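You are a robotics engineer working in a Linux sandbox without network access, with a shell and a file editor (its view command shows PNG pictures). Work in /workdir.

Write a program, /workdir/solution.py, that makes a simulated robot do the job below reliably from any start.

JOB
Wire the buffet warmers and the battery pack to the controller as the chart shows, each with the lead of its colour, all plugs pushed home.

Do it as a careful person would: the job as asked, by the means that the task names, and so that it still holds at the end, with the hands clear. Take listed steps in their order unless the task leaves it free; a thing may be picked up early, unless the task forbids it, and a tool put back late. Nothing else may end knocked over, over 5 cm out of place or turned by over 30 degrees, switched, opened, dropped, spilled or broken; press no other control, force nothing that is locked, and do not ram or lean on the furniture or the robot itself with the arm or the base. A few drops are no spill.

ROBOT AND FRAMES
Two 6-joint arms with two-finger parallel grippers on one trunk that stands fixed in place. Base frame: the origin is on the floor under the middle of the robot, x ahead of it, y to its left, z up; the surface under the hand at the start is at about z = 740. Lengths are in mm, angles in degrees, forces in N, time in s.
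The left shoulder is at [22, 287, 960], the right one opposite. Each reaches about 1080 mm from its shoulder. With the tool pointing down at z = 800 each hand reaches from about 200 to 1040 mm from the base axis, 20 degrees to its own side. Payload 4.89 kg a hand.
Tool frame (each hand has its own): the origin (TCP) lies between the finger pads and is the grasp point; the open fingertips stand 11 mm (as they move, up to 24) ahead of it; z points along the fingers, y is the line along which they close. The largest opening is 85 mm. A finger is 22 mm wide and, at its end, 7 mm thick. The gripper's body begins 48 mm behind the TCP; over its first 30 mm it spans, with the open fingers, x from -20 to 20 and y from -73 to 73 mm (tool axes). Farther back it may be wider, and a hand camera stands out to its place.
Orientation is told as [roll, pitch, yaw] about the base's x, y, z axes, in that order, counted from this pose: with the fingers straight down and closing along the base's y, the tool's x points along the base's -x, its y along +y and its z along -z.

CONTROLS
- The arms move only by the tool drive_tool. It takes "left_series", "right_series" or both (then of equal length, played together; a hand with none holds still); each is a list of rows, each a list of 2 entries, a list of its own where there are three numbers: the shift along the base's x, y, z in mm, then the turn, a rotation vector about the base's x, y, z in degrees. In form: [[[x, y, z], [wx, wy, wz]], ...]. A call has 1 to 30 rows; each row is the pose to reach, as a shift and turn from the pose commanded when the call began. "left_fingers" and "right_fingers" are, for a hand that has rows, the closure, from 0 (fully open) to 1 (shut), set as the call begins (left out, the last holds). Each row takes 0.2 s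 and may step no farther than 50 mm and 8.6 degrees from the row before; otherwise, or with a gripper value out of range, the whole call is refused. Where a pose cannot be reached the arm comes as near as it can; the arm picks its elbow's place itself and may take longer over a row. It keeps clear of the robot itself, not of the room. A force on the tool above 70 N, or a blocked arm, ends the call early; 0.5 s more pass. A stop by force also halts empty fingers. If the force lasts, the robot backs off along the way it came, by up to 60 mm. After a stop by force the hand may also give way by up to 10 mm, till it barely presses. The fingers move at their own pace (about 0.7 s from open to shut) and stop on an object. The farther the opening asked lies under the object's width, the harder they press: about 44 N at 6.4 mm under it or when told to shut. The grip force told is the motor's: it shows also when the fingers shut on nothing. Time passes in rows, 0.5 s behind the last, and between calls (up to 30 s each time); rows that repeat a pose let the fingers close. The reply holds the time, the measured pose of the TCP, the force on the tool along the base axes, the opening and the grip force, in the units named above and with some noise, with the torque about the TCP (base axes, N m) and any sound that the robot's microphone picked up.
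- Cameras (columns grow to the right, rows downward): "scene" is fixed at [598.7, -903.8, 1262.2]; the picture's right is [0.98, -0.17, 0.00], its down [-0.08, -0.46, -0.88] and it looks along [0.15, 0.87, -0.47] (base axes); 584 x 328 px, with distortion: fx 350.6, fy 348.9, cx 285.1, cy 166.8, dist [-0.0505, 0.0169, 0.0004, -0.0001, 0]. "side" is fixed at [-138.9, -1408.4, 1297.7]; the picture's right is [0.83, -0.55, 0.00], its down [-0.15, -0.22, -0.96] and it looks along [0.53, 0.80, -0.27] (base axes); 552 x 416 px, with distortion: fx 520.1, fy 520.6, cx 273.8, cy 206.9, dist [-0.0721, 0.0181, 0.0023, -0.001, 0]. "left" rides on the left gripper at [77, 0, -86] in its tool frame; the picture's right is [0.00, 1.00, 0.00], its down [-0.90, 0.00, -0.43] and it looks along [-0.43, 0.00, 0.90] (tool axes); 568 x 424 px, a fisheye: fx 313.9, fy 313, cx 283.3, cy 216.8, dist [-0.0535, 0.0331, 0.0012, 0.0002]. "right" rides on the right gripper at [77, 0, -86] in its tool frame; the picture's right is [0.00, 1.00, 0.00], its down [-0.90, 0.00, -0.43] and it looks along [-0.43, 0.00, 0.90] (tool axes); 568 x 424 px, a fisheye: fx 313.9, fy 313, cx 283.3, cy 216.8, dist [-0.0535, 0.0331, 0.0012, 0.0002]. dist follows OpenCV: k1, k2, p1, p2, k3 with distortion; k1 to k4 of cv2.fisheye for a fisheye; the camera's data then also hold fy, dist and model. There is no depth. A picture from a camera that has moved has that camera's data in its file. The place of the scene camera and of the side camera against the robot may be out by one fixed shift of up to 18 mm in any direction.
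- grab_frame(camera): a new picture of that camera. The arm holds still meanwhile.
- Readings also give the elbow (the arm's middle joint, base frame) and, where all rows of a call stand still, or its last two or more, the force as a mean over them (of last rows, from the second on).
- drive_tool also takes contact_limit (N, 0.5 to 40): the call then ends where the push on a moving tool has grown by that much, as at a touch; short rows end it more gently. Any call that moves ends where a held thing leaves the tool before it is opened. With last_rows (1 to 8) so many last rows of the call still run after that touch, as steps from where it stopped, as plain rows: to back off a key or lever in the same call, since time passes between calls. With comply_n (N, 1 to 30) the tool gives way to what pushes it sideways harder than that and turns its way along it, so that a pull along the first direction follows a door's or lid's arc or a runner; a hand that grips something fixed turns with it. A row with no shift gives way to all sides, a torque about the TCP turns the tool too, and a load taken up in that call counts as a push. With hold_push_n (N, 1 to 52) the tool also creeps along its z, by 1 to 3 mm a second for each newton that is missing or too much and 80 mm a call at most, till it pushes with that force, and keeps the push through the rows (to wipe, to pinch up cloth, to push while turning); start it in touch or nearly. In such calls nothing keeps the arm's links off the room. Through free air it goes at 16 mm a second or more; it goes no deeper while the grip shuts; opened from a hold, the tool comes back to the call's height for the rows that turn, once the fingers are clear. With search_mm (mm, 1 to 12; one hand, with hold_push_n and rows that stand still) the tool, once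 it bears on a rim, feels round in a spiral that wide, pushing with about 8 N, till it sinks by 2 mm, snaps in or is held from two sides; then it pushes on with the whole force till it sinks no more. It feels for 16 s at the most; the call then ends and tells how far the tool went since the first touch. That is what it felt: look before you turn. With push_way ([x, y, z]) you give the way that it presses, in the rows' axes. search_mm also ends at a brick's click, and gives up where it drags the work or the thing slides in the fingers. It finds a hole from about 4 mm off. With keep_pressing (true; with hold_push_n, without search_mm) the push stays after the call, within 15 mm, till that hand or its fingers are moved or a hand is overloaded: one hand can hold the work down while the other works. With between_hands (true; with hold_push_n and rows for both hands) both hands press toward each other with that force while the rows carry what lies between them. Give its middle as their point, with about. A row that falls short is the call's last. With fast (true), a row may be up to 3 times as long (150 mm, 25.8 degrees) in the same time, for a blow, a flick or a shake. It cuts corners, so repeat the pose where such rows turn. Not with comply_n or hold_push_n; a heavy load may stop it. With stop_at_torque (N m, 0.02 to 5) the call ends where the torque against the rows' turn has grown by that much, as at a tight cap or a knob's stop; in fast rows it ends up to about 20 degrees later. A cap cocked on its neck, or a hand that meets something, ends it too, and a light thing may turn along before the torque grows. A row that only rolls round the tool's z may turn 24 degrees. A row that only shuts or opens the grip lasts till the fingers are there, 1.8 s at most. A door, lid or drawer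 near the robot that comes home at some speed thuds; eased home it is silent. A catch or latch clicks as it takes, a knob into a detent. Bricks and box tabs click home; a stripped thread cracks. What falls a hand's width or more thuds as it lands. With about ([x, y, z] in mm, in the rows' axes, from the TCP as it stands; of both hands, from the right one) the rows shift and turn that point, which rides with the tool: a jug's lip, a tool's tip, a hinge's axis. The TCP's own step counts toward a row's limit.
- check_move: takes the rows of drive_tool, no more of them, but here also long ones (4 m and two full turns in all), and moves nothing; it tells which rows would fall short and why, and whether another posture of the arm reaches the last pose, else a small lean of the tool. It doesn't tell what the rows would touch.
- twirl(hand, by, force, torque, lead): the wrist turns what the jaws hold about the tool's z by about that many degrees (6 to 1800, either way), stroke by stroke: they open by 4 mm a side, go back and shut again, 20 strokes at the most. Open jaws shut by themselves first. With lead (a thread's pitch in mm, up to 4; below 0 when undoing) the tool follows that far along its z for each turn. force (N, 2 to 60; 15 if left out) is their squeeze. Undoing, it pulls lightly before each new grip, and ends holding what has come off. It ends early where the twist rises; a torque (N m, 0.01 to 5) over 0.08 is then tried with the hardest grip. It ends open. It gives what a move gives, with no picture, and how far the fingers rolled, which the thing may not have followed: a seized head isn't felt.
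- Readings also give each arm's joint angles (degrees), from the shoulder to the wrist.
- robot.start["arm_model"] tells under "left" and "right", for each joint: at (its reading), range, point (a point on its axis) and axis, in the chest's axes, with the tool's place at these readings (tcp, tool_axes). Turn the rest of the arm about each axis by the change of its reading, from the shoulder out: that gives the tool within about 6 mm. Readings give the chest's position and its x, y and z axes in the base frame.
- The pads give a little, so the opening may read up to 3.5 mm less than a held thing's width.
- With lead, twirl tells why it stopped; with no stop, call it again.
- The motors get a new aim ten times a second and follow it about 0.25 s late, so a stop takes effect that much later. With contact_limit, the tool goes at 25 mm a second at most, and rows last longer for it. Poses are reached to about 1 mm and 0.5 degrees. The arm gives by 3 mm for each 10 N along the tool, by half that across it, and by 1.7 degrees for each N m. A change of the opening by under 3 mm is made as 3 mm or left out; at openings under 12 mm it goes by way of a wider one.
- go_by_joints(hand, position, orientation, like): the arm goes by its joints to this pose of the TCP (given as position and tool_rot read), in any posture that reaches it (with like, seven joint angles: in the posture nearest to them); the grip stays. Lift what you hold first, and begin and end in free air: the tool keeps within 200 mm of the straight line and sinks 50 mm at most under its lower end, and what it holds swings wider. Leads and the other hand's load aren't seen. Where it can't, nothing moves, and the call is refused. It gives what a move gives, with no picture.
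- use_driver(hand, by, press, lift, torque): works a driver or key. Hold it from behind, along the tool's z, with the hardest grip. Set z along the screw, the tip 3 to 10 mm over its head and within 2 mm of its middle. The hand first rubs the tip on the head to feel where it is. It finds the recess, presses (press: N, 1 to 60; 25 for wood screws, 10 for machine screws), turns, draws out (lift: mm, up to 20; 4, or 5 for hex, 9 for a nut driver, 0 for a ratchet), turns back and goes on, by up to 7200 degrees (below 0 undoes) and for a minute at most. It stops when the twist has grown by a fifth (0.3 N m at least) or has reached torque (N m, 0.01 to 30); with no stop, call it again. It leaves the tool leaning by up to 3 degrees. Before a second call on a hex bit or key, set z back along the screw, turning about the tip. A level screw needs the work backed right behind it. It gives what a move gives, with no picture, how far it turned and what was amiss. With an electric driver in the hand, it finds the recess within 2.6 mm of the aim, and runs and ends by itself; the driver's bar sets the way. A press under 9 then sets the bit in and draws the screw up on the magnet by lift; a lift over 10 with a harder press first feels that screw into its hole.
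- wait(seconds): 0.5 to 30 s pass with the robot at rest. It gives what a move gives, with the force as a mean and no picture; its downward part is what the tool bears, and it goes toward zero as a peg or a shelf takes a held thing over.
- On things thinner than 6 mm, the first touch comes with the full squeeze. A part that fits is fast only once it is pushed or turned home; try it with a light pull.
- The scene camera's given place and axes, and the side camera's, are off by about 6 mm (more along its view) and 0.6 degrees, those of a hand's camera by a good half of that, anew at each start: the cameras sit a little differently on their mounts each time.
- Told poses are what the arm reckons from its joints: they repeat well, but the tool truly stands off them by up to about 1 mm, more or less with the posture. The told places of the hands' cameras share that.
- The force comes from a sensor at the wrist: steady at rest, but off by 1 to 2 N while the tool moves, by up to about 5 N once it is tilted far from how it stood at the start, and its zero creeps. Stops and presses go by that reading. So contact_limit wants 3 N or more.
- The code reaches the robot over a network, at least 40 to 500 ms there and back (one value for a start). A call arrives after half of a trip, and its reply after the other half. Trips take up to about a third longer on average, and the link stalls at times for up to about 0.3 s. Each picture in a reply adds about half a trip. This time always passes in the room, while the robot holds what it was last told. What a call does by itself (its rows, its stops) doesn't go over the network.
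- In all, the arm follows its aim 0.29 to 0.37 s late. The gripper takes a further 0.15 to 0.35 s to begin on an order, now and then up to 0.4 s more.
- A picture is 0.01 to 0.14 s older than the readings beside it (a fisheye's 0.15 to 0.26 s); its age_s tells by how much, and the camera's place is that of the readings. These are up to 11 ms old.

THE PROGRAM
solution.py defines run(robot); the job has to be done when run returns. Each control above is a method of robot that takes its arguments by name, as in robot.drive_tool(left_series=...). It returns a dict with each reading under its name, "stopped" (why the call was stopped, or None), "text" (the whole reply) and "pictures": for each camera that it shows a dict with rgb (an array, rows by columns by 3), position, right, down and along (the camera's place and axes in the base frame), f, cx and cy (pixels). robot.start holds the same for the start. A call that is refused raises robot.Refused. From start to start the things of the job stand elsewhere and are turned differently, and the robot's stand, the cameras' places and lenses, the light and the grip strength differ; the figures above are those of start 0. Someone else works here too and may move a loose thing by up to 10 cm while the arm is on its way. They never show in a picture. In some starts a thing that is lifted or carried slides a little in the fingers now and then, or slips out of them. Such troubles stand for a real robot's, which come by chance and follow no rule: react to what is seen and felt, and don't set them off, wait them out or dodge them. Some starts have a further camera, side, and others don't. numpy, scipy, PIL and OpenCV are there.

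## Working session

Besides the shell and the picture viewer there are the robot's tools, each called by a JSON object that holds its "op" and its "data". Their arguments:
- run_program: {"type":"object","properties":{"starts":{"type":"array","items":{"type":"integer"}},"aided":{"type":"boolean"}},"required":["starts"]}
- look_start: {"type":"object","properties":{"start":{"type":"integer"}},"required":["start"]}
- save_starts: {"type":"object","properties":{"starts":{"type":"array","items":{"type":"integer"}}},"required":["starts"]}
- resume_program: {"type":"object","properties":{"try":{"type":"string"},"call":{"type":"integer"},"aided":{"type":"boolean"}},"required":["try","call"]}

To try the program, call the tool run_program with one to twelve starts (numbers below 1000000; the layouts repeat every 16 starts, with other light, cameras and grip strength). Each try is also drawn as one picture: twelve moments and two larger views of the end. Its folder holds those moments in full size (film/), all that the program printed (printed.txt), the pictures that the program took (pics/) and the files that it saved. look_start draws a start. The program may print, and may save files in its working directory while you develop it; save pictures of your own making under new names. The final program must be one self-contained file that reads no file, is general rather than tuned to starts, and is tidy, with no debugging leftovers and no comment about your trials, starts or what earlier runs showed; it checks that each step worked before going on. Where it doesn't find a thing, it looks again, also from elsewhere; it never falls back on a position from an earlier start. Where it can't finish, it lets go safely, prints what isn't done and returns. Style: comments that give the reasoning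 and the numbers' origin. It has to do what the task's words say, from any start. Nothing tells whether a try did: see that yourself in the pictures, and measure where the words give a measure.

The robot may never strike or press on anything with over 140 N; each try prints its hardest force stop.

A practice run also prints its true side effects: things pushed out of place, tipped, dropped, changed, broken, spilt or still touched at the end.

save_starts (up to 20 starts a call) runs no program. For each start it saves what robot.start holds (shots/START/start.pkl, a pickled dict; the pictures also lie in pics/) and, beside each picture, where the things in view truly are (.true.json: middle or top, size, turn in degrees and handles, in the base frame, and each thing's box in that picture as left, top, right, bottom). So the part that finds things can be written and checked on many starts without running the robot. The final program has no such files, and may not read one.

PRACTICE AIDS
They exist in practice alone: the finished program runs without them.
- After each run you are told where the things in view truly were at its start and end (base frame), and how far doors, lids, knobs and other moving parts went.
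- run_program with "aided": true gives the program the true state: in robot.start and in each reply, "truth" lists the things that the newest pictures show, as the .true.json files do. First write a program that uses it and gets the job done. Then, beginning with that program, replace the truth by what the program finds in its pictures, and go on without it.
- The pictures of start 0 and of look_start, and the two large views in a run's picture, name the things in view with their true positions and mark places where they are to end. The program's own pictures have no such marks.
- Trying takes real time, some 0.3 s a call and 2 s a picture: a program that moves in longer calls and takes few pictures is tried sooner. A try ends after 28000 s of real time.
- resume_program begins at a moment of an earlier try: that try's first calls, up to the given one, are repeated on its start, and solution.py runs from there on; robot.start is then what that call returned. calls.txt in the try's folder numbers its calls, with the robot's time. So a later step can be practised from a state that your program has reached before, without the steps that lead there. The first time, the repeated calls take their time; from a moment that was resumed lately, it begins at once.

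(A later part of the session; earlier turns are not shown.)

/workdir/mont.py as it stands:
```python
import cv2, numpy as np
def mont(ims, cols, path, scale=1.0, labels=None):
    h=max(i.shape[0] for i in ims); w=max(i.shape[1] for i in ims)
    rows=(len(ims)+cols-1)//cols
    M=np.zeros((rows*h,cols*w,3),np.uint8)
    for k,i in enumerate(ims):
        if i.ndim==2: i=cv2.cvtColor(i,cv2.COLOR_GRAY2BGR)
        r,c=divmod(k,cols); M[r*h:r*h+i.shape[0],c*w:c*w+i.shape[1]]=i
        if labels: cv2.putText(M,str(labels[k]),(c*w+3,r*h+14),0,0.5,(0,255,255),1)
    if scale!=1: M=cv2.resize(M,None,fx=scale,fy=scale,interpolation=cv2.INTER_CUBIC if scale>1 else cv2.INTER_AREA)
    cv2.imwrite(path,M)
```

```bash
cd /workdir; cat p/30_sockets.py p/50_chart.py p/60_grasp.py
```

```text
# ---------------------------------------------------------------- sockets and boxes
# Sizes of the appliances in mm, measured in rectified pictures of them.

SOCKET_HEIGHT = 42.0
RING_RADIUS, HOLE_RADIUS = 9.0, 3.0
PORT_PITCH = 45.0
BOX_DEPTH = 120.0
BOX_FRONT = {"controller": (240.0, 88.0), "warmer": (115.0, 82.0), "battery": (72.0, 102.0)}


class Box:
    """An appliance: `front` is its middle socket, `heading` the way that plugs go in."""

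    def __init__(self, kind, front, heading):
        self.kind, self.front, self.heading = kind, np.array(front, float), heading
        self.slid = 0.0         # mm since its heading was measured

    def socket(self, offset=0.0):
        return self.front + offset * way(self.heading + 90)

    def limits(self, margin=0.0):
        width, height = BOX_FRONT[self.kind]
        return np.array([(-margin, BOX_DEPTH + margin), (-width / 2 - margin, width / 2 + margin),
                         (-SOCKET_HEIGHT, height - SOCKET_HEIGHT + margin)])

    def block(self, margin=0.0):
        return corners(*self.limits(margin)) @ frame(self.heading).T + self.front

    def distance(self, points):
        local, (low, high) = (points - self.front) @ frame(self.heading), self.limits().T
        return np.linalg.norm(local - np.clip(local, low, high), axis=-1)

    def hides(self, eye, points):
        start, span = (eye - self.front) @ frame(self.heading), (points - eye) @ frame(self.heading)
        crossings = (self.limits(1.0) - start[:, None]) / (span[..., None] + 1e-9)
        return np.maximum(crossings.min(-1).max(-1), 0) < np.minimum(crossings.max(-1).min(-1), 1)


def face_grid(centre, heading, across, upward):
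    """Points of a box's front round `centre`: columns to the right, rows as given."""
    a, u = np.meshgrid(across, upward)
    return np.asarray(centre)[..., None, None, :] + a[..., None] * way(heading - 90) + u[..., None] * UP


def grey(view):
    return cv2.cvtColor(view.rgb, cv2.COLOR_RGB2GRAY).astype(np.float32)


def rings_in(view, level, near=None, within=np.inf, heading=0.0):
    """Empty sockets in one picture, best first, as (likeness, pixel, on a light box).

    Each dark dot is put at the sockets' height and its surroundings are read in rings
    on an upright face: a socket is a dark hole in an even, light ring, with a darker
    front (controller, battery) or a yet lighter one (warmer) round that.
    """
    image = grey(view)
    log = np.log(image + 20)
    dots = np.max([cv2.GaussianBlur(log, (0, 0), 2 * s) - cv2.GaussianBlur(log, (0, 0), s) for s in (1.3, 2.2, 3.6)], 0)
    rows, columns = np.nonzero((dots == cv2.dilate(dots, np.ones((7, 7)))) & (dots > 0.07) & ~view.hand_mask())
    pixels = np.c_[columns, rows].astype(float)
    points = view.on_level(pixels, level)
    kept = view.scale(points) > 0.6
    if near is not None:
        kept &= np.linalg.norm(points - near, axis=1) < within
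    steps = np.arange(-12.0, 12.1, 0.5)
    across, upward = np.meshgrid(steps, steps)
    radius = np.hypot(across, upward)
    found = []
    for point in points[kept]:
        for _ in range(4):      # centre on the hole
            patch = view.sample(image, face_grid(point, heading, steps, steps))
            ring = patch[(radius > 5.2) & (radius < 7.2)]
            hole = patch[radius < 1.6].mean()
            weight = np.clip((hole + np.percentile(ring, 20)) / 2 - patch, 0, None) * (radius < 4.5) + 1e-9
            point = face_grid(point, heading, np.average(across, weights=weight), np.average(upward, weights=weight))[0, 0]
        front = np.median(patch[(radius > 10.8) & (radius < 12)])
        low, middle = np.percentile(ring, (3, 50))
        if middle - hole < 25 or low - hole < 0.3 * (middle - hole):
            continue
        model = np.select([radius < HOLE_RADIUS, radius < RING_RADIUS], [hole, middle], front).astype(np.float32)
        model = cv2.GaussianBlur(model, (0, 0), 2.0 / view.scale(point))
        likeness = np.corrcoef(model[radius < 12], patch[radius < 12])[0, 1]
        inner = np.corrcoef(model[radius < 8], patch[radius < 8])[0, 1]
        if (likeness + inner) / 2 > 0.55 and all(np.linalg.norm(view.project(point) - f[1]) > 3 for f in found):
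            found.append(((likeness + inner) / 2, view.project(point), front > 0.8 * middle))
    return sorted(found, key=lambda f: -f[0])


def meet(views, pixels):
    """The point where the rays of these pixels cross, strays left out; None if they don't."""
    lines = [(view.place, view.rays(pixel)) for view, pixel in zip(views, pixels)]
    while len(lines) > 1:
        across = [np.eye(3) - np.outer(ray, ray) for _, ray in lines]
        point = np.linalg.lstsq(sum(across), sum(a @ eye for a, (eye, _) in zip(across, lines)), rcond=None)[0]
        misses = [np.linalg.norm(a @ (point - eye)) for a, (eye, _) in zip(across, lines)]
        if max(misses) < 2.5:
            return point
        del lines[np.argmax(misses)]
    return None


def face_heading(views, box):
    """The heading at which the print and the edges of the box's front run level."""
    width, height = BOX_FRONT[box.kind]
    across, upward = np.arange(6 - width / 2, width / 2 - 6), np.arange(-SOCKET_HEIGHT - 3, height - SOCKET_HEIGHT - 4, 0.5)
    headings = np.arange(-40.0, 40.1, 1.0)
    scores = np.zeros(len(headings))
    for view in views:
        image = cv2.GaussianBlur(np.log(grey(view) + 20), (0, 0), 0.7)
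        image[swell(view.hand_mask(), 3)] = np.nan
        for k, heading in enumerate(headings):
            patch = view.sample(image, face_grid(box.front, heading, across, upward), np.nan)
            rise = np.tanh(np.nan_to_num(patch[2:] - patch[:-2]) / 0.15)
            scores[k] += (rise.mean(1) ** 2).sum()
    k = int(np.clip(np.argmax(scores), 1, len(scores) - 2))
    before, best, after = scores[k - 1:k + 2]
    return headings[k] + np.clip((before - after) / (2 * (before - 2 * best + after) - 1e-12), -1, 1)


def empty_sockets(views, table):
    """The rings that show in at least two of the pictures, as (point, on a light box)."""
    level = table + SOCKET_HEIGHT
    sightings = [(view, pixel, light, view.on_level(pixel, level))
                 for view in views for likeness, pixel, light in rings_in(view, level) if likeness > 0.7]
    sockets = []
    while sightings:
        groups = [[s for s in sightings if np.linalg.norm(s[3] - seed[3]) < 14] for seed in sightings]
        group = max(groups, key=len)
        sightings = [s for s in sightings if all(s is not member for member in group)]
        if len({id(s[0]) for s in group}) > 1:
            point = meet([s[0] for s in group], [s[1] for s in group])
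            if point is not None and abs(point[2] - level) < 8:
                sockets.append((point, np.mean([s[2] for s in group]) >= 0.5))
    return sockets


def find_boxes(views, table):
    """The appliances from left to right, found by their sockets while all are empty."""
    sockets = empty_sockets(views, table)
    dark = sorted((p for p, light in sockets if not light), key=lambda p: p[1])
    boxes = [Box("warmer", p, 0.0) for p, light in sockets if light]
    boxes += [Box("battery", p, 0.0) for p in dark if sum(np.linalg.norm(p - q) < 1.3 * PORT_PITCH for q in dark) == 1]
    for box in boxes:
        box.heading = face_heading([v for v in views if v.scale(box.front) > 0.7], box)
    for k in range(len(dark) - 4):
        row = np.array(dark[k:k + 5])
        if np.all(abs(np.linalg.norm(np.diff(row, axis=0), axis=1) - PORT_PITCH) < 5):
            boxes.append(Box("controller", row.mean(0), heading_of(row[4] - row[0]) - 90))
    return sorted(boxes, key=lambda b: -b.front[1])


# ---------------------------------------------------------------- the chart
# The board leans back by 30 degrees behind the controller. From each of the five ports,
# drawn on a dark bar, a line in a lead's colour runs down to one of five labels.
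# Sizes in mm from the middle of the board, measured in a rectified picture of it.

CHART_HEIGHT = 195.0        # of its middle over the table
PAPER = (200.0, 124.0)      # half of the width and height that nothing hides
BAR_HALF_WIDTH, BAR_HEIGHTS = 159.0, (39.0, 104.0)
LINE_TOPS = [(63.0 * k, 28.0) for k in range(-2, 3)]
LINE_ENDS = [(82.0 * k, -48.0) for k in range(-2, 3)]
LABEL_HEIGHT = -93.0
NAME_HEIGHT = 22.0          # of a box's name over its socket
# Each ink's share of the paper's red, green and blue, in the order of COLOURS.
INKS = np.array([(1.0, 0.45, 0.4), (1.0, 0.95, 0.55), (0.5, 0.85, 0.45), (0.45, 0.6, 0.9), (1.0, 1.0, 1.0)])


def board_grid(middle, heading, across, upward):
    a, u = np.meshgrid(across, upward)
    return middle + a[..., None] * way(heading - 90) + u[..., None] * frame(heading, 60.0)[:, 0]


def find_board(view, controller, table):
    """The board's middle and heading at which the picture is most like a dark bar on paper."""
    image = cv2.GaussianBlur(np.log(grey(view) + 20), (0, 0), 1.0)
    middle, heading = np.r_[controller.front[:2] + (265.0, 0.0), table + CHART_HEIGHT], 0.0
    for cell, slack, depths, turns in ((4.0, (200, 4), range(-110, 111, 10), range(-20, 21, 4)),
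                                       (2.0, (16, 4), range(-12, 13, 4), range(-6, 7, 2))):
        across, upward = (np.arange(-half, half + 1, cell) for half in PAPER)
        model = 1 - np.float32(np.outer((upward > BAR_HEIGHTS[0]) & (upward < BAR_HEIGHTS[1]), abs(across) < BAR_HALF_WIDTH))
        across, upward = (np.arange(-half, half + 1, cell) for half in np.add(PAPER, slack))
        trials = []
        for depth, turn in itertools.product(depths, turns):
            centre = middle + depth * way(heading)
            likeness = cv2.matchTemplate(view.sample(image, board_grid(centre, heading + turn, across, upward), 3.0),
                                         model, cv2.TM_CCOEFF_NORMED)
            _, best, _, corner = cv2.minMaxLoc(likeness)
            trials.append((board_grid(centre, heading + turn, *(cell * np.array(corner) - slack))[0, 0], heading + turn, best))
        middle, heading, _ = max(trials, key=lambda trial: trial[2])
    return middle, heading


def best_pairing(scores):
    """For each row its column, no column twice, and the lead over the next best pairing."""
    ranked = sorted((scores[range(len(scores)), order].sum(), order) for order in itertools.permutations(range(len(scores))))
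    return ranked[-1][1], ranked[-1][0] - ranked[-2][0]


def ink_likeness(view, middle, heading, spots):
    """How like each ink (rows) the line at each spot of the board (columns) is."""
    tints = []
    for across, upward in spots:
        strip = board_grid(middle, heading, across + np.arange(-18.0, 19.0), upward + np.arange(-5.0, 6.0))
        profile = np.log([view.sample(channel, strip).mean(0) + 10 for channel in cv2.split(view.rgb)]).T
        profile -= profile.mean(1, keepdims=True)       # a shadow changes the brightness, hardly the tint
        profile = ndimage.uniform_filter1d(profile - np.median(profile, 0), 3, axis=0)[12:-12]
        tints.append(max(profile, key=np.linalg.norm))
    return unit(np.log(INKS) - np.log(INKS).mean(1, keepdims=True)) @ np.array(tints).T


def print_on(patch):
    """Dark strokes in a patch of 2 cells per mm, without its shading."""
    return np.log((cv2.morphologyEx(patch, cv2.MORPH_CLOSE, np.ones((17, 17), np.uint8)) + 20) / (patch + 20))


def name_on(box, views):
    """The print over the box's socket, from the picture that shows it best."""
    half = min(BOX_FRONT[box.kind][0] / 2 - 3, 44.0)
    grid = face_grid(box.front, box.heading, np.arange(-half, half, 0.5), NAME_HEIGHT + np.arange(-10.0, 10.0, 0.5))
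    view = max(views, key=lambda v: v.scale(box.front) * (unit(box.front - v.place) @ way(box.heading))
               * (1 - v.sample(np.uint8(v.hand_mask()), grid[::8, ::8], 1).max()))
    patch = view.sample(grey(view), grid)
    return cv2.copyMakeBorder(print_on(patch if box.kind == "warmer" else 255 - patch), 8, 8, 40, 40, cv2.BORDER_CONSTANT)


def name_likeness(view, middle, heading, names):
    """How like each label (rows) each box's name (columns) is. The type is the same, its size is not."""
    likeness = np.zeros((len(LINE_ENDS), len(names)))
    for row, (across, _) in enumerate(LINE_ENDS):
        grid = board_grid(middle, heading, across + np.arange(-42.0, 42.0, 0.5), LABEL_HEIGHT + np.arange(-18.0, 18.0, 0.5))
        label = print_on(view.sample(grey(view), grid))
        for (column, name), size in itertools.product(enumerate(names), np.geomspace(0.75, 1.45, 24)):
            word = cv2.GaussianBlur(cv2.resize(name, None, fx=size, fy=size), (0, 0), 1.5)
            word = cv2.getRectSubPix(word, (140, 42), (word.shape[1] / 2, word.shape[0] / 2))
            likeness[row, column] = max(likeness[row, column], cv2.matchTemplate(label, word, cv2.TM_CCOEFF_NORMED).max())
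    return likeness


def read_chart(chart_views, controller, names, table):
    """For each colour its port, counted from the left, and its box's place in `names`; None while in doubt."""
    tops, ends, labels = np.zeros((3, 5, 5))
    for view in chart_views:
        middle, heading = find_board(view, controller, table)
        likeness = name_likeness(view, middle, heading, names)
        note('board', middle, heading, likeness.max(1) * 100)
        if likeness.max(1).mean() > 0.65:       # else the board was not where it seemed
            tops += ink_likeness(view, middle, heading, LINE_TOPS)
            ends += ink_likeness(view, middle, heading, LINE_ENDS)
            labels += likeness
    (port_of, label_of, box_of), leads = zip(*map(best_pairing, (tops, ends, labels)))
    note('chart', port_of, label_of, box_of, np.array(leads) * 100)
    if min(leads) > 0.06:
        return {colour: (port_of[k], box_of[label_of[k]]) for k, colour in enumerate(COLOURS)}
    return None


# ---------------------------------------------------------------- choosing a grip

# `lean` is the hand's tilt once the held thing lies level. From 10 degrees on the links
# clear the top edge of a box; a greater lean reaches farther but lowers the camera.
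PLUGGING_LEANS = (15.0, 10.0, 20.0, 26.0)
FREE_TAIL = 70.0            # the lead stands out this stiffly from a lifted plug, and takes up what lies on it
# `run` is the length of cable between the jaws and the plug, 0 where they hold its body.
# A plug held by its cable is told as it will lie once the cable is drawn straight.
Grip = namedtuple("Grip", "cost hand pose opening lean plug run")


def hand_shape(opening):
    """Points on the outside of the fingers, their links, the palm and the camera (tool frame)."""
    gap = opening / 2
    profile = np.array([(FINGER_HALF_WIDTH, gap + FINGER_THICKNESS, FINGER_TIP), (FINGER_HALF_WIDTH, gap + 15, 0),
                        (19, gap + 33, -26), (20, 66, -66), (38, 66, -80)])
    profile = np.linspace(profile[:-1], profile[1:], 4).reshape(-1, 1, 3)
    camera = CAMERA_PLACE + corners((-30, -10, 10, 25), (-22, 0, 22), (18,))
    return np.vstack([(profile * corners((-1, 0, 1), (-1, -0.5, 0, 0.5, 1), (1,))).reshape(-1, 3), camera])


def grip_pose(point, heading, tilt, floor):
    """The fingers' middle line runs through the point, their lowest corner is at `floor`."""
    lean = np.radians(tilt)
    beyond = (point[2] - floor - FINGER_HALF_WIDTH * abs(np.sin(lean))) / np.cos(lean)
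    return pose_for(point, heading, tilt, (0.0, 0.0, FINGER_TIP - beyond))


def fouling(pose, opening, clutter):
    """How deep (mm) other leads reach under or between the fingers on their way down; negative if clear."""
    local = (clutter[:, :3] - pose[:3]) @ tool_axes(pose)
    depths = clutter[:, 3] + np.min([FINGER_HALF_WIDTH - abs(local[:, 0]),
                                     opening / 2 + FINGER_THICKNESS - abs(local[:, 1]), FINGER_TIP - local[:, 2]], 0)
    return np.sort(np.r_[depths, -5.0, -5.0])[-2]       # a single point may be a stray


def clutter_round(survey, piece, behind, ahead, radius):
    """The leads near a piece of lead, without that piece."""
    clutter = survey.clutter()
    clutter = clutter[(piece.distance(clutter[:, :3], behind, ahead) > radius) & (piece.distance(clutter[:, :3]) < 70)]
    return np.c_[clutter[:, :3], np.maximum(clutter[:, 3], CABLE_RADIUS)]


def way_out(survey, plug):
    """How far to draw the plug ahead before lifting it, and by how much cables that arch over it are then still too near."""
    others = np.vstack([survey.cloud(colour)[:, :3] for colour in COLOURS if colour != plug.colour])
    others = (others - plug.centre) @ frame(plug.heading)
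    over = others[(abs(others[:, 1]) < 14) & (others[:, 2] > 4), 0]
    behind, ahead = -over[over < 0].max(initial=-FREE_TAIL), over[over >= 0].min(initial=np.inf) - PIN_TIP - 12
    draw = np.clip(ahead, 0.0, FREE_TAIL - behind)
    return draw, FREE_TAIL - behind - draw + max(-ahead, 0.0)


def plug_grips(survey, plug):
    """Ways to take a plug by its body. The costs rank them: 0 is the plain grip, 10 a doubtful one."""
    clutter = clutter_round(survey, plug, SLEEVE_END + 8, PIN_TIP, 8.5)
    draw, caught = way_out(survey, plug)
    awkward = abs(plug.pitch) / 15 + abs(plug.roll) / 45 + draw / 40 + caught / 8      # unless flat, it shifts in the jaws
    facings = [(0, lean, rank * 0.3) for rank, lean in enumerate(PLUGGING_LEANS)]
    facings += [(turn, lean, 0.5 + abs(lean) / 30) for turn in (0, 180) for lean in (0.0, -14.0, 14.0, -28.0, 32.0)]
    alongs = ((-1.0, 0.0), (-6.0, 1.0), (2.0, 1.0), (-11.0, 4.0))
    jaws = ((26.0, 0.0, 0.0), (20.0, 0.0, 1.0), (22.0, 4.5, 2.5))      # the last stays above a cable beside the plug
    for (turn, lean, a), (along, b), (opening, rise, c) in itertools.product(facings, alongs, jaws):
        point, tilt = plug.at((along, 0, 0)), lean + (-plug.pitch if turn else plug.pitch)
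        if abs(tilt) < 40:
            pose = grip_pose(point, plug.heading + turn, tilt, max(survey.table + 1.8, point[2] - 8.0) + rise)
            cost = awkward + a + b + c + 1.5 * max(fouling(pose, opening, clutter) + 1.0, 0.0)
            yield Grip(cost, None, pose, opening, lean, plug, 0.0)


def cable_grips(survey, colour, end, seats):
    """Ways to take the cable, the nearer along it to the point `end` the better."""
    cloud, runs = survey.cloud(colour), survey.runs(colour, end)
    for seat in seats:      # toward a plug that is in, too little cable would be left to lift the other one
        runs[(runs > LEAD_LENGTHS[colour] / 2 - 80) | (survey.runs(colour, seat) < 190)] = np.inf
    for k in np.unique(cloud[:, :3] // 12, axis=0, return_index=True)[1]:
        near = cloud[np.linalg.norm(cloud[:, :3] - cloud[k, :3], axis=1) < 16]
        if not 20 < runs[k] < 220 or len(near) < 7 or near[:, 3].max() > 4.5:
            continue
        middle = near[:, :3].mean(0)
        along = np.linalg.svd(near[:, :3] - middle)[2][0]
        along *= np.sign(along @ (end - middle))
        piece = Plug(colour, middle, heading_of(along), np.degrees(np.arcsin(along[2])))
        clutter = clutter_round(survey, piece, 40.0, 40.0, 7.0)
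        for turn, tilt in itertools.product((0, 180), (0.0, -15.0, 15.0)):
            pose = grip_pose(middle, piece.heading + turn, tilt, max(survey.table + 0.8, middle[2] - 11.0))
            cost = 3 + runs[k] / 40 + abs(tilt) / 8 + abs(piece.pitch) / 20 + 1.5 * max(fouling(pose, 18.0, clutter) + 1.0, 0.0)
            yield Grip(cost, None, pose, 18.0, tilt, Plug(colour, middle + runs[k] * way(piece.heading), piece.heading), runs[k])
```

```bash
cd /workdir; cat p/40_leads.py; cat sn.py; cat ed.py; cat e/head.py
```

```text
# ---------------------------------------------------------------- leads and plugs
# A plug is a square body with a pin ahead and a sleeve behind, where the cable leaves.
# Sizes in mm from the middle of the body, measured in close pictures and by the jaws.

PLUG_HALF_LENGTH, PLUG_HALF_WIDTH = 15.0, 7.0
PIN_TIP, SLEEVE_END = 26.0, 27.0
CABLE_RADIUS = 2.5
LEAD_LENGTHS = {"red": 510.0, "yellow": 580.0, "green": 400.0, "blue": 500.0, "white": 590.0}   # plug to plug
EDGE_RADIUS = 3.0
SLEEVE = np.array([(-16.0, 4.6), (-19.0, 4.1), (-22.0, 3.6), (-25.0, 3.0)])      # rows of x and radius
PIN = np.array([(17.0, 2.75), (20.0, 2.75), (24.0, 2.75)])
PLUG_CORE = corners((-1, 1), (-1, 1), (-1, 1)) * (np.array([PLUG_HALF_LENGTH, PLUG_HALF_WIDTH, PLUG_HALF_WIDTH]) - EDGE_RADIUS)


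class Plug:
    def __init__(self, colour, centre, heading, pitch=0.0, roll=0.0):
        self.colour, self.centre = colour, np.array(centre, float)
        self.heading, self.pitch, self.roll = wrapped(heading), pitch, roll

    def at(self, points):
        """From the plug's own frame (x toward the pin) to the base frame."""
        return np.asarray(points, float) @ frame(self.heading, self.pitch, self.roll).T + self.centre

    def local(self, points):
        return (points - self.centre) @ frame(self.heading, self.pitch)

    def distance(self, points, behind=PLUG_HALF_LENGTH, ahead=PLUG_HALF_LENGTH):
        """From the plug's axis."""
        local = self.local(points)
        return np.linalg.norm(local - np.clip(local, (-behind, 0, 0), (ahead, 0, 0)), axis=-1)


class Sight:
    """A picture sorted by the leads' colours."""

    def __init__(self, view, boxes, table):
        self.view, self.boxes, self.maps = view, boxes, {}
        self.plug_pixels = 20.0 * view.focal[0] / max(view.place[2] - table, 120.0)
        self.labels = colour_labels(view.rgb, self.plug_pixels)
        self.gleam = (view.rgb[..., 0] > 240) & (view.rgb[..., 2] > 130)
        self.hand = swell(view.hand_mask(), 2)
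        self.labels[self.hand] = NOTHING
        # White can't be told from the white warmers or the white print on the other boxes.
        self.on_boxes = view.outline([box.block(2.5) for box in boxes])
        self.labels[self.on_boxes & (self.labels == COLOURS.index("white"))] = NOTHING

    def unseen(self, colour):
        return self.hand | self.on_boxes if colour == "white" else self.hand

    def others(self, colour):
        """The other leads. Small patches are left out: they are pins and gleams."""
        if ("others", colour) not in self.maps:
            patches, _ = ndimage.label(~np.isin(self.labels, (NOTHING, COLOURS.index(colour))), np.ones((3, 3)))
            self.maps["others", colour] = (patches > 0) & (np.bincount(patches.ravel()) > 0.25 * self.plug_pixels ** 2)[patches]
        return self.maps["others", colour]

    def inset(self, colour):
        """How many pixels inside a patch of that colour each pixel lies; negative outside."""
        if colour not in self.maps:
            own = self.labels == COLOURS.index(colour)
            # A crossing cable or a gleam must not cut a plug in two.
            bridged = cv2.morphologyEx(np.uint8(own), cv2.MORPH_CLOSE, cv2.getStructuringElement(cv2.MORPH_ELLIPSE, (15, 15)))
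            own |= (bridged > 0) & swell(self.others(colour), 2)
            own |= swell(own, 3) & self.gleam & (colour != "white")
            gaps, _ = ndimage.label(~own)
            own |= (np.bincount(gaps.ravel()) < 60)[gaps]
            inside, outside = (cv2.distanceTransform(np.uint8(m), cv2.DIST_L2, cv2.DIST_MASK_PRECISE) for m in (own, ~own))
            self.maps[colour] = cv2.GaussianBlur(np.where(own, inside - 0.5, 0.5 - outside), (0, 0), 0.6)
        return self.maps[colour]

    def thickness(self, colour, points):
        """The inset in mm at these points; NaN where this picture can't tell."""
        pixels = self.view.project(points)
        scale = self.view.scale(points)
        inset = read_pixels(self.inset(colour), pixels, np.nan) / scale
        inset[scale < 0.62] = np.nan        # a cable under 3 pixels wide loses its colour
        inset[read_pixels(self.unseen(colour).view(np.uint8), pixels) > 0] = np.nan
        doubtful = (read_pixels(self.on_boxes.view(np.uint8), pixels) > 0) & (inset < 0)
        covered = np.any([box.hides(self.view.place, points[doubtful]) for box in self.boxes], 0)
        inset[doubtful] = np.where(covered, np.nan, inset[doubtful])
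        return inset

    def outline(self, plug):
        """Points of the body and the sleeve (in the plug's frame) that should lie on the colour's edge."""
        view, eye = self.view, (self.view.place - plug.centre) @ frame(plug.heading, plug.pitch, plug.roll)
        core = PLUG_CORE[cv2.convexHull(np.float32(view.project(plug.at(PLUG_CORE))), returnPoints=False)[:, 0]]
        sides = np.roll(core, -1, 0) - core
        outward = unit(np.cross(sides, eye - core))
        outward *= np.sign((outward * core).sum(1))[:, None]
        body = [core + EDGE_RADIUS * unit(outward * share + np.roll(outward, 1, 0) * (1 - share)) for share in (0, 0.5, 1)]
        body = np.vstack(body + [core + EDGE_RADIUS * outward + share * sides for share in (0.2, 0.4, 0.6, 0.8)])
        pixels = view.project(plug.at(body))
        ends = np.vstack([SLEEVE, PIN])
        apart = np.linalg.norm(pixels[:, None] - view.project(plug.at(ends[:, :1] * (1, 0, 0))), axis=2)
        body = body[np.all(apart > (ends[:, 1] + 1.2) * view.scale(plug.centre), 1)]
        sleeve = np.vstack([SLEEVE[1:, :1] * (1, 0, 0) + side * SLEEVE[1:, 1:] * unit(np.cross(eye, (1, 0, 0))) for side in (1, -1)])
        hull = cv2.convexHull(np.float32(pixels))
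        sleeve = sleeve[[cv2.pointPolygonTest(hull, tuple(p), True) < -2 for p in view.project(plug.at(sleeve))]]
        points = np.vstack([body, sleeve])
        return points[view.sample(swell(self.unseen(plug.colour), 1).view(np.uint8), plug.at(points), 1.0) == 0]

    def misses(self, plug, outline, widening):
        """By how many mm the colour reaches beyond the outline."""
        return (self.view.sample(self.inset(plug.colour), plug.at(outline)) - widening) / self.view.scale(plug.centre)


def links(cloud, within):
    """Graph of the distances between neighbouring points."""
    tree = cKDTree(cloud[:, :3])
    return tree.sparse_distance_matrix(tree, within, output_type="coo_matrix")


def tempered(misses, gate):
    """Misses far beyond the gate count for little more than those at it (Cauchy's loss)."""
    return np.sign(misses) * gate * np.sqrt(np.log1p((misses / gate) ** 2))


def descend(faults, state, steps, rounds=4):
    """Damped Gauss-Newton, with differences wide enough to span a picture's grain."""
    now = faults(state)
    for _ in range(rounds):
        slopes = np.array([faults(state + step) - faults(state - step) for step in np.diag(steps)]).T / 2
        change = -np.linalg.solve(slopes.T @ slopes + 0.01 * np.eye(len(state)), slopes.T @ now) * steps
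        trials = [(trial, faults(trial)) for trial in (state + change, state + change / 3)]
        state, now = min([(state, now)] + trials, key=lambda trial: trial[1] @ trial[1])
    return state, now


class Survey:
    """What several pictures, taken while nothing moved, tell about the leads.

    A point lies in a lead if it falls on that colour in each picture that shows it.
    The least of its insets is the radius of the ball that fits there: 2.5 mm in a
    cable, 7 mm in a plug.
    """

    def __init__(self, sights, table):
        self.sights, self.table = sights, table
        self.clouds, self.found = {}, {}

    def thickness(self, colour, points):
        insets = np.sort([sight.thickness(colour, points) for sight in self.sights], 0)
        seen = np.isfinite(insets).sum(0)
        # One picture in five may be wrong. Two agree by chance too often to be believed in mid-air.
        least = np.take_along_axis(insets, (seen // 5)[None], 0)[0]
        return np.where(seen >= np.where(points[..., 2] < self.table + 16, 2, 3), least, np.nan)

    def cloud(self, colour):
        """Points along the middle of that lead, as rows of x, y, z and radius."""
        if colour not in self.clouds:
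            heights, found = np.arange(CABLE_RADIUS, 125.0, 2.0), [np.zeros((0, 4))]
            for sight in self.sights:
                inset = sight.inset(colour)
                ridge = np.argwhere((inset > 0) & (inset > cv2.dilate(inset, np.ones((3, 3))) - 0.3))[:, ::-1]
                ridge = ridge[np.unique(ridge // 4, axis=0, return_index=True)[1]].astype(float)
                if len(ridge):
                    points = sight.view.on_level(ridge[:, None], self.table + heights[:, None])
                    radii = np.nan_to_num(self.thickness(colour, points), nan=-9.0)
                    best = np.arange(len(ridge)), np.argmax(radii - 0.6 * np.tanh(heights / 30), 1)   # in doubt, low
                    found.append(np.c_[points[best], radii[best]][radii[best] > 0.3])
            found = np.vstack(found)
            found = found[np.argsort(-found[:, 3])]
            found = found[found[:, 0] < max(box.front[0] for box in self.sights[0].boxes) + BOX_DEPTH - 15]
            found = found[np.sort(np.unique(found[:, :3] // 3, axis=0, return_index=True)[1])]
            pieces = connected_components(links(found, 8.0))[1]
            crumbs = (np.bincount(pieces)[pieces] < 12) & (found[:, 3] < 5.0)       # pins and tinted shadows
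            self.clouds[colour] = found[~crumbs]
        return self.clouds[colour]

    def plugs(self, colour):
        if colour not in self.found:
            cloud, fits = self.cloud(colour), []
            seeds = cloud[cloud[:, 3] > 5.0, :3]
            for _ in range(6):
                if not len(seeds):
                    break
                plug, agreement = self.fit(self.guess(colour, seeds[0]))
                if agreement > 0.6 and all(other.distance(plug.centre) > 10 for _, other in fits):
                    fits.append((agreement, plug))
                    seeds = seeds[np.r_[True, plug.distance(seeds[1:], SLEEVE_END) > 9]]
                seeds = seeds[np.linalg.norm(seeds - seeds[0], axis=1) > 10]
            for agreement, plug in fits: plug.agreement = agreement  # note
            self.found[colour] = [plug for _, plug in sorted(fits, key=lambda f: -f[0])[:2]]
        return self.found[colour]

    def clutter(self):
        return np.vstack([self.cloud(colour) for colour in COLOURS])

    def runs(self, colour, start):
        """For each point of the cloud its distance along the lead from `start`. Hidden stretches are bridged up to 90 mm."""
        cloud = self.cloud(colour)
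        graph = links(cloud, 24.0).maximum(minimum_spanning_tree(links(cloud, 90.0)))
        return dijkstra(graph, directed=False, indices=np.argmin(np.linalg.norm(cloud[:, :3] - start, axis=1)))

    def lies_on(self, upper, lower):
        """By how many mm the one lead's underside is the higher round the places where the two cross."""
        clouds = self.cloud(upper), self.cloud(lower)
        crossings = clouds[0][np.any(np.linalg.norm(clouds[0][:, None, :2] - clouds[1][:, :2], axis=2) < 10, 1), :2]
        if not len(crossings):
            return 0.0
        near = [cloud[cKDTree(crossings).query(cloud[:, :2])[0] < 13] for cloud in clouds]
        return float(np.subtract(*[np.mean(points[:, 2] - np.maximum(points[:, 3] - 1, CABLE_RADIUS)) for points in near]))

    def guess(self, colour, seed):
        """The best of many poses round the seed: probes in the plug want colour, those round it none."""
        inner = np.array([(x, 0, 0, r) for x, r in ((12, 3), (9, 5.5), (5, 6), (0, 6), (-5, 6), (-9, 6), (-13, 4),
                                                    (-19, 2.5), (-23, 2), (-27, 1), (-31, 0.5), (-35, 0))])
        outer = np.array([(x, side * y, 0, r) for side in (1, -1)
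                          for x, y, r in ((30, 0, -2), (19, 7, -1), (11, 11, -1), (0, 11, -1), (-11, 11, -1), (-21, 8, -1))])
        low = seed - 54.0
        field = self.thickness(colour, low + 3.0 * np.moveaxis(np.indices((37, 37, 37)), 0, -1))
        centres = seed + corners(np.arange(-12, 13, 2), np.arange(-12, 13, 2), (-4, -2, 0, 2, 4))
        centres = np.vstack([seed, centres[self.thickness(colour, centres) > 5.0]])
        turns = corners(np.arange(0, 360, 12), (0, -20, 20, -45, -70))
        probes = np.array([np.vstack([inner, outer])[:, :3] @ frame(*turn).T for turn in turns])
        cells = (centres[:, None, None] + probes - low) / 3.0
        radii = ndimage.map_coordinates(field, np.moveaxis(cells, -1, 0), order=1, cval=np.nan)
        faults = np.concatenate([inner[:, 3] - radii[..., :len(inner)], radii[..., len(inner):] - outer[:, 3]], -1)
        sunk = self.table + PLUG_HALF_WIDTH + 12 * abs(np.sin(np.radians(turns[:, 1]))) - centres[:, 2:]
        cost = np.nan_to_num(np.clip(faults, 0, 3), nan=1.0).sum(-1) + abs(turns[:, 1]) / 20 + np.clip(sunk - 1, 0, None)
        centre, turn = np.unravel_index(np.argmin(cost), cost.shape)
        return Plug(colour, centres[centre], *turns[turn])

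    def fit(self, plug):
        """Lay the plug's outline on the colour's edge. Returns the plug and the share that agrees."""
        state = np.r_[plug.centre, plug.heading, plug.pitch, plug.roll, 0.0]
        nearest_first = sorted(self.sights, key=lambda sight: -sight.view.scale(plug.centre))
        for gate in (4.0, 2.0, 1.0, 0.7):
            outlines = ((sight, sight.outline(plug)) for sight in nearest_first)
            outlines = list(itertools.islice(((sight, points) for sight, points in outlines if len(points) > 10), 5))
            if len(outlines) < 2:
                return plug, 0.0

            def faults(values):
                *centre, heading, pitch, roll, widening = values
                trial = Plug(plug.colour, centre, heading, pitch, roll)
                misses = np.concatenate([sight.misses(trial, points, widening) for sight, points in outlines])
                # Plugs never lie in the table and mostly flat on it; blur widens them by under a pixel.
                gap = trial.at(PLUG_CORE)[:, 2].min() - EDGE_RADIUS - self.table
                return np.r_[tempered(misses, gate), 3 * min(gap + 1, 0), tempered(gap, 1.0) / 2, pitch / 6, roll / 20, widening]

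            state, left = descend(faults, state, (0.3, 0.3, 0.3, 1.0, 1.0, 2.0, 0.3))
            plug = Plug(plug.colour, state[:3], *state[3:6])
        self.last = left[:-5], state[6]  # note
        return plug, np.mean(abs(left[:-5]) < tempered(1.0, gate)) * (abs(state[6]) < 2.5)
import sys,glob,re
for d in sorted(glob.glob(f'runs/{sys.argv[1]}*')):
    plan='';last='';order=''
    for l in open(d+'/log.txt'):
        if ' PLAN ' in l:
            plan=l; last=''; c=l.split()[3][0]
            if not order.endswith(c): order+=c
        if '  .' in l and ('stopped' in l or 'reach' in l) and float(re.search(r'\[.*?\].*?\[(.*?)\]',l).group(1).split(',')[2])>785 and not last: last=l
        if 'SETBACK' in l and 'held up' in l:
            print(' ',d[9:],plan.split()[3],re.search(r'\] PLAN.*?(\[.*?\]) \S+ \S+ (\S+) \S+ (\S)',plan).groups(),'->',re.sub(r' t .*','',last.strip()))
        if 'PUSHED' in l and ('False [' in l or 'True True' in l) or 'EMPTY' in l or 'Traceback' in l: print('    ',l.strip()[:100])
    print(d[9:],order,[l.strip()[-45:] for l in open(d+'/log.txt') if ' END ' in l])
def sub(f,a,b):
    s=open(f).read(); assert s.count(a)==1,(f,a,s.count(a)); open(f,'w').write(s.replace(a,b))
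def between(f,a,z,b):
    s=open(f).read(); i=s.index(a); j=s.index(z,i) if z else len(s); open(f,'w').write(s[:i]+b+s[j:])
B,C,S,L,H,G,J,W=['/workdir/p/'+n+'.py' for n in '10_base 20_colour 30_sockets 40_leads 50_chart 60_grasp 70_job 80_wiring'.split()]
import pickle as _pk
def resumed(robot, run):
    st=_pk.load(open(f'/workdir/runs/{run}/calls.pkl','rb'))[0][2]
    for k in st:
        if k not in robot.start: robot.start[k]=st[k]
import re as _re
def resume_job(robot, run, filled=()):
    resumed(robot,run); T=open(f'/workdir/runs/{run}/log.txt').read()
    J=Wiring(robot); J.rig.mounts={h:np.array(eval(m)) for h,m in _re.findall(r'mount (\w+) (\[.*?\])',T)}
    line=[l for l in T.splitlines() if '] boxes' in l][-1]
    J.boxes=B=[Box(*eval(b)) for b in _re.findall(r"\('.*?\)",line)]
    J.table=float(np.median([b.front[2] for b in B]))-SOCKET_HEIGHT; J.edge=max(b.front[0] for b in B)-TABLE_DEPTH
    for b in B: b.front[2]=J.table+SOCKET_HEIGHT
    for port, (colour, k) in enumerate((("blue", 1), ("red", 0), ("yellow", 4), ("green", 3), ("white", 5))):
        J.sockets += [Socket(colour, B[2], (2 - port) * PORT_PITCH), Socket(colour, B[k])]
    for k in filled: J.sockets[k].filled=True
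    return J
```

```bash
cd /workdir; sed -i "s/if 'PUSHED' in l and ('False \[' in l or 'True True' in l) or/if 'PUSHED' in l and 'True True' not in l or 'PRESSED' in l or 'SEATED' in l or 'ROCK' in l or/" sn.py; ls shots | head -40; ls runs | tail -25; cat t24.py; cat dev.py; nproc; df -h . | tail -1
```

```text
0
1
10
11
12
13
14
15
2
3
4
5
6
7
8
9
019_start45
019_start46
020_start0
021_start0
022_start49
022_start52
022_start54
022_start55
022_start57
022_start58
022_start59
022_start60
023_start49
024_start1001
024_start112
024_start20011
024_start63
024_start65
024_start70
024_start77
024_start78
024_start85
024_start88
024_start98
024_start99
from dev import *
V,c,r=load2('022_start54'); ims=[]
for k in (31,32,33,34):
    im=ortho([V[k]],z=745,x0=660,x1=830,cell=0.4); ims.append(im[:,int((720-300)/0.4):int((720-20)/0.4)])
mont(ims,2,'v/a.png',0.8,[31,32,33,34])
import glob,pickle,cv2,numpy as np,os,sys,time
from mont import mont
np.set_printoptions(suppress=True,precision=1,linewidth=200)
def note(*a): pass
for _f in sorted(glob.glob('/workdir/p/[0-9]*.py')): exec(compile(open(_f).read(),_f,'exec'))
def load(run):
    """all hand views of a run, calibrated; each has .hand .truth .call .k"""
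    d=f'/workdir/runs/{run}'
    calls=pickle.load(open(d+'/calls.pkl','rb'))
    fs=[f for f in sorted(glob.glob(d+'/pics/*.png'),key=lambda f:int(f.split('/')[-1].split('_')[0])) if '/000_' not in f]
    class R: start=calls[0][2]; Refused=KeyError
    rig=Rig(R); V=[]
    for ci,(name,kw,L) in enumerate(calls):
        if name=='grab_frame':
            h=kw['camera']; p=dict(L['pictures'][h]); p['rgb']=cv2.imread(fs[len(V)])[...,::-1]
            if h not in HANDS: V.append(None); continue
            v=rig.view(h,p); v.hand=h; v.truth=L.get('truth'); v.call=ci; v.k=len(V); V.append(v)
        elif 'left_position' in L: rig.reading=L
    cf=f'/workdir/v/mount_{run.split("start")[1]}.pkl'
    if os.path.exists(cf): M=pickle.load(open(cf,'rb'))
    else:
        M={h:find_mount([v for v in V[:14] if v.hand==h]) for h in HANDS}; pickle.dump(M,open(cf,'wb')); print(run,M)
    V=[v and v.corrected(M[v.hand][0]) for v in V]
    rig.mounts={h:M[h][0] for h in HANDS}
    return V,calls,rig
def up(im): return cv2.rotate(np.ascontiguousarray(im[...,::-1]),cv2.ROTATE_180)
SURV=[f'008_start{s}' for s in (2,5,6,9,13,14,19,28)]
PAL=np.array([(255,0,0),(255,255,0),(0,255,0),(0,80,255),(255,255,255),(90,0,90),(0,0,0)],np.uint8)
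def labim(v,lab): 
    im=(v.rgb*0.35).astype(np.uint8); im[lab>=0]=PAL[lab[lab>=0]]; im[lab==-2]//=2; return im
def true_boxes(start):
    T={}
    for d in glob.glob('/workdir/runs/00[3489]_start*'):
        if int(d.split('start')[1])%16!=start%16: continue
        Ls=[c[2] for c in pickle.load(open(d+'/calls.pkl','rb'))] if os.path.exists(d+'/calls.pkl') else pickle.load(open(d+'/log.pkl','rb'))
        for L in Ls:
            for t in L.get('truth',[]):
                if 'plug' not in t['name'] and 'lead' not in t['name']: T.setdefault(t['name'],(np.array(t['centre'])[:2]-60*way(t['yaw']+90)[:2],t['yaw']+90))
    return T
LOC=['010_start13']+[f'011_start{s}' for s in (2,5,14,19,22,24,27,31)]
def boxes_of(run,V):
    cf=f'/workdir/v/boxes_{run}.pkl'
    if os.path.exists(cf): return [Box(*b) for b in pickle.load(open(cf,'rb'))]
    B=find_boxes([v for v in V if v.opening>60],740); pickle.dump([(b.kind,b.front,b.heading) for b in B],open(cf,'wb')); return B
def draw_plug(im,v,p,S=1,col=(255,0,255)):
    h=cv2.convexHull(np.float32(v.project(p.at(PLUG_BODY))))
    cv2.polylines(im,[np.int32(((h+.5)*S-.5)*16)],True,col,1,cv2.LINE_AA,4)
    a,b=(v.project(p.at([(16,0,0),(26,0,0)]))+.5)*S-.5
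    cv2.line(im,tuple(np.int32(a*16)),tuple(np.int32(b*16)),col,1,cv2.LINE_AA,4)
def crop(v,P,plugs,half=40,out=220,sight=None,col=None):
    c=np.round(v.project(P)).astype(int); r=int(half*v.scale(P)); S=6
    im=cv2.resize(np.ascontiguousarray(v.rgb[...,::-1]),None,fx=S,fy=S,interpolation=cv2.INTER_CUBIC)
    if sight is not None:
        m=cv2.resize(sight.inset(col),None,fx=S,fy=S,interpolation=cv2.INTER_LINEAR)>0
        cv2.drawContours(im,cv2.findContours(np.uint8(m),cv2.RETR_LIST,cv2.CHAIN_APPROX_NONE)[0],-1,(255,255,0),2)
    for p in plugs:
        h=cv2.convexHull(np.float32(v.project(p.at(PLUG_BODY)))); cv2.polylines(im,[np.int32((h+.5)*S-.5)],True,(255,0,255),2)
        a,b=np.int32((v.project(p.at([(16,0,0),(26,0,0)]))+.5)*S-.5); cv2.line(im,tuple(a),tuple(b),(255,0,255),2)
    im=cv2.copyMakeBorder(im,*(r*S+600,)*4,cv2.BORDER_CONSTANT); c=np.clip(c,-90,(650,510))
    return cv2.rotate(cv2.resize(im[c[1]*S+600:(c[1]+2*r)*S+600,c[0]*S+600:(c[0]+2*r)*S+600],(out,out),interpolation=cv2.INTER_AREA),cv2.ROTATE_180)

def _body():
    g=unit(np.random.RandomState(0).randn(150,3)); return (PLUG_CORE[:,None]+EDGE_RADIUS*g).reshape(-1,3)
PLUG_BODY=_body()
import re
def load2(run):
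    """runs of the full program: mounts from the log"""
    d=f'/workdir/runs/{run}'; L=open(d+'/log.txt').read()
    M={h:(np.array(eval(m)),0) for h,m in re.findall(r'mount (\w+) (\[.*?\])',L)}
    cf=f'/workdir/v/mount_{run.split("start")[1]}.pkl'
    if M: pickle.dump(M,open(cf,'wb'))
    return load(run)
def ortho(views,z=743,x0=540,x1=1060,cell=1.0):
    X,Y=np.meshgrid(np.arange(x1,x0,-cell),np.arange(720,-720,-cell),indexing='ij'); P=np.dstack([X,Y,0*X+z]); best=np.zeros(X.shape); im=np.zeros(X.shape+(3,),np.uint8)
    for v in views:
        px=v.project(P); q=v.scale(P)**2*(v.place[2]-z)*(read_pixels(np.uint8(swell(v.hand_mask(),3)),px,1.0)==0); m=q>best; best[m]=q[m]
        im[m]=np.dstack([read_pixels(c,px[m]) for c in cv2.split(v.rgb)])[0][:,::-1]
    return im
def job_of(calls,B,filled=()):
    class R: start=calls[0][2]; Refused=KeyError
    J=Wiring(R); J.boxes=B; J.edge=max(b.front[0] for b in B)-TABLE_DEPTH
    for port, (colour, k) in enumerate((("blue", 1), ("red", 0), ("yellow", 4), ("green", 3), ("white", 5))):
        J.sockets += [Socket(colour, B[2], (2 - port) * PORT_PITCH), Socket(colour, B[k])]
    return J
def log_boxes(run):
    T=open(f'/workdir/runs/{run}/log.txt').read(); line=[l for l in T.splitlines() if '] boxes' in l][-1]
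    return [Box(*eval(b)) for b in re.findall(r"\('.*?\)",line)]
FULL=sorted(os.path.basename(d) for d in glob.glob('/workdir/runs/0*') if os.path.basename(d)[:3] in ('015','019','022'))
2
/dev/vda        252G  1.8G   80G   3% /
```

{"op": "look_start", "data": {"start": 5}}

```text
t: 0.0
left_position: [638.4, 249.8, 1026.5]
left_tool_rot: [-0.1, 0.0, -0.1]
left_contact_force: [0.0, 0.0, 0.0]
left_wrist_torque: [0.0, 0.0, 0.0]
left_gripper_width: 85.1
left_grasp_force: 0.0
left_joint angles: [3.5, 14.9, 0.0, 90.2, 105.1, 89.9, 3.4]
left_elbow: [169.0, 406.1, 1371.1]
right_position: [516.1, -218.7, 1068.1]
right_tool_rot: [0.0, 0.0, -0.1]
right_contact_force: [0.0, 0.0, 0.0]
right_wrist_torque: [0.0, 0.0, 0.0]
right_gripper_width: 85.1
right_grasp_force: 0.1
right_joint angles: [8.2, -0.6, 0.0, 101.6, 101.0, 90.0, 8.3]
right_elbow: [55.1, -414.0, 1384.9]
chest position: [-0.0, 0.1, 960.0]
chest axes: [[1.0, -0.0002, 0.0], [0.0002, 1.0, 0.0], [0.0, 0.0, 1.0]]
pictures: runs/025_start5/pics/000_scene.png, runs/025_start5/pics/000_right.png, runs/025_start5/pics/000_left.png, runs/025_start5/pics/000_side.png
```

View /workdir/runs/025_start5/pics/000_right.png

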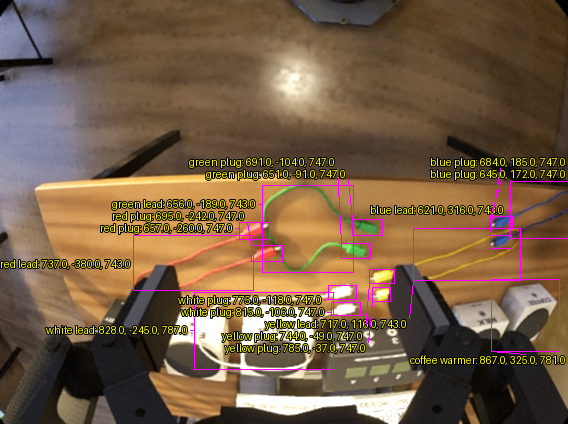

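View /workdir/runs/025_start5/pics/000_scene.png

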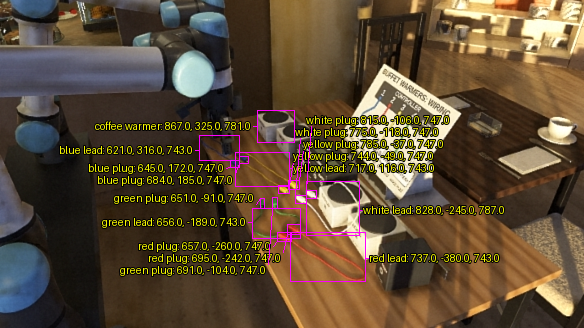

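```bash
cd /workdir; grep -v '  \. ' runs/024_start85/log.txt | cut -c1-200 | sed -n 1,200p | grep -n -i -e white -e SETBACK -e PUSHED| cut -c1-190 | head -50
```

```text
11:[c48 p20] PUSHED blue plug in the controller False True [2.8, 0.6, -0.3] [-2.4, -2.0, -1.4]
17:[c70 p25] PUSHED blue plug in the warmer False True [0.3, 0.4, -0.5] [-1.1, 0.3, -0.0]
18:[c82 p31] seen {'red': [[657, -260, 747], [695, -242, 748]], 'yellow': [[744, -49, 748], [784, -37, 749]], 'green': [[691, -105, 749], [651, -91, 749]], 'white': [[774, -118, 749], [815, 
24:[c106 p36] PUSHED green plug in the warmer False True [-0.3, 0.1, -0.6] [-3.1, 0.4, 0.5]
30:[c128 p41] PUSHED green plug in the controller False True [-0.3, 0.1, 0.2] [-2.4, 1.3, 2.1]
31:[c140 p47] seen {'red': [[656, -260, 747], [695, -241, 750]], 'yellow': [[784, -37, 748], [744, -49, 748]], 'white': [[774, -118, 749], [815, -107, 749]]}
37:[c165 p52] PUSHED red plug in the controller False True [0.5, 0.2, -0.9] [-0.7, 0.1, -0.5]
43:[c189 p57] PUSHED red plug in the warmer False True [7.8, -0.6, -0.5] [-0.1, 0.1, -2.5]
44:[c201 p63] seen {'yellow': [[784, -38, 748], [744, -49, 748]], 'white': [[774, -118, 749], [814, -107, 750]]}
50:[c227 p68] PUSHED yellow plug in the warmer False True [6.0, -0.0, -1.1] [0.5, 0.7, -2.3]
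56:[c253 p73] PUSHED yellow plug in the controller False False [-9.5, -0.5, -0.3] [0.4, -0.5, -0.9]
59:[c263 p74] PUSHED yellow plug in the controller True False [-6.5, -0.1, -5.7] [1.0, -0.7, -0.3]
62:[c271 p75] PUSHED yellow plug in the controller True True [1.4, 0.1, -5.7] [2.6, 0.1, -1.0]
63:[c283 p81] seen {'white': [[774, -118, 749], [814, -107, 750]]}
64:[c290 p84] find white [774.3, -118.3, 748.6] [774.6, -117.3, 748.7, 106.9, 2.2, 1.9, 95.8] [815.0, -105.6, 749.3, 107.6, 4.0, 7.7, 95.5]
65:[c290 p84] PLAN white plug in the controller right 2.3 [775.1, -118.9, 765.7, 286.9, -2.2] 26.0 0.0 0.0 False [708.7, -497.9, -94.1]
67:[c304 p85] SETBACK white the hand was held up on its way
68:[c313 p91] seen {'white': [[770, -115, 749], [814, -106, 749]]}
69:[c320 p94] find white [769.6, -114.9, 748.6] [815.0, -105.2, 748.5, 106.9, 2.0, -6.1, 94.3] [770.0, -114.4, 748.8, 101.3, 2.3, 1.3, 92.4]
70:[c320 p94] PLAN white plug in the controller right 4.4 [769.5, -111.6, 767.1, 101.3, -11.7] 26.0 -14.0 0.0 False [708.7, -497.9, -94.1]
72:[c334 p95] SETBACK white the hand was held up on its way
73:[c343 p101] seen {'white': [[811, -106, 749], [766, -113, 749]]}
74:[c350 p104] find white [810.8, -106.1, 749.1] [766.5, -112.3, 749.0, 98.0, 2.3, 10.1, 84.1] [811.6, -104.1, 747.6, 104.3, -1.4, -0.2, 80.7]
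75:[c350 p104] PLAN white plug in the controller right 6.1 [771.6, -146.8, 764.3, 95.5, 0.0] 18.0 0.0 34.2 False [708.7, -497.9, -94.1]
77:[c373 p107] find white [738.7, -77.9, 747.5] [744.7, -82.9, 749.3, 75.2, 1.5, 5.5, 97.9]
78:[c373 p107] PLAN white plug in the controller right 0.8 [743.1, -89.1, 767.5, 75.2, 16.5] 26.0 15.0 0.0 True [708.7, -497.9, -94.1]
91:[c433 p113] PUSHED white plug in the controller False False [27.4, -5.4, -3.9] [-0.2, 0.9, -0.7]
92:[c442 p116] find white [708.7, -497.9, 747.5] [687.6, -400.4, 748.2, -142.9, 0.4, 0.5, 96.9]
93:[c442 p116] PLAN white plug in the battery right 1.8 [692.6, -396.6, 767.4, -142.9, 15.4] 26.0 15.0 0.0 True None
97:[c457 p118] PUSHED white plug in the battery False True [10.8, -0.3, -0.8] [0.6, -0.3, -0.4]
105:[c506 p140] SETBACK yellow the hand was held up on its way
110:[c545 p156] SETBACK yellow the socket doesn't show
114:[c564 p165] SETBACK yellow the fingers met something on their way down
118:[c583 p174] SETBACK yellow the fingers met something on their way down
132:[c663 p206] SETBACK yellow the plug no longer lies where it was seen
136:[c675 p210] SETBACK yellow the fingers met something on their way down
139:[c685 p214] SETBACK yellow the plug no longer lies where it was seen
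142:[c695 p218] SETBACK yellow the plug no longer lies where it was seen
152:[c770 p246] SETBACK yellow the socket doesn't show
157:[c810 p262] SETBACK yellow the socket doesn't show
162:[c851 p278] SETBACK yellow the socket doesn't show
170:[c911 p297] SETBACK yellow the socket doesn't show
180:[c969 p303] PRESSED white plug in the controller 0.0 {'snap': 9, 'pop': 1}
181:[c974 p303] PRESSED white plug in the battery 0.0 {'snap': 9, 'pop': 1}
```

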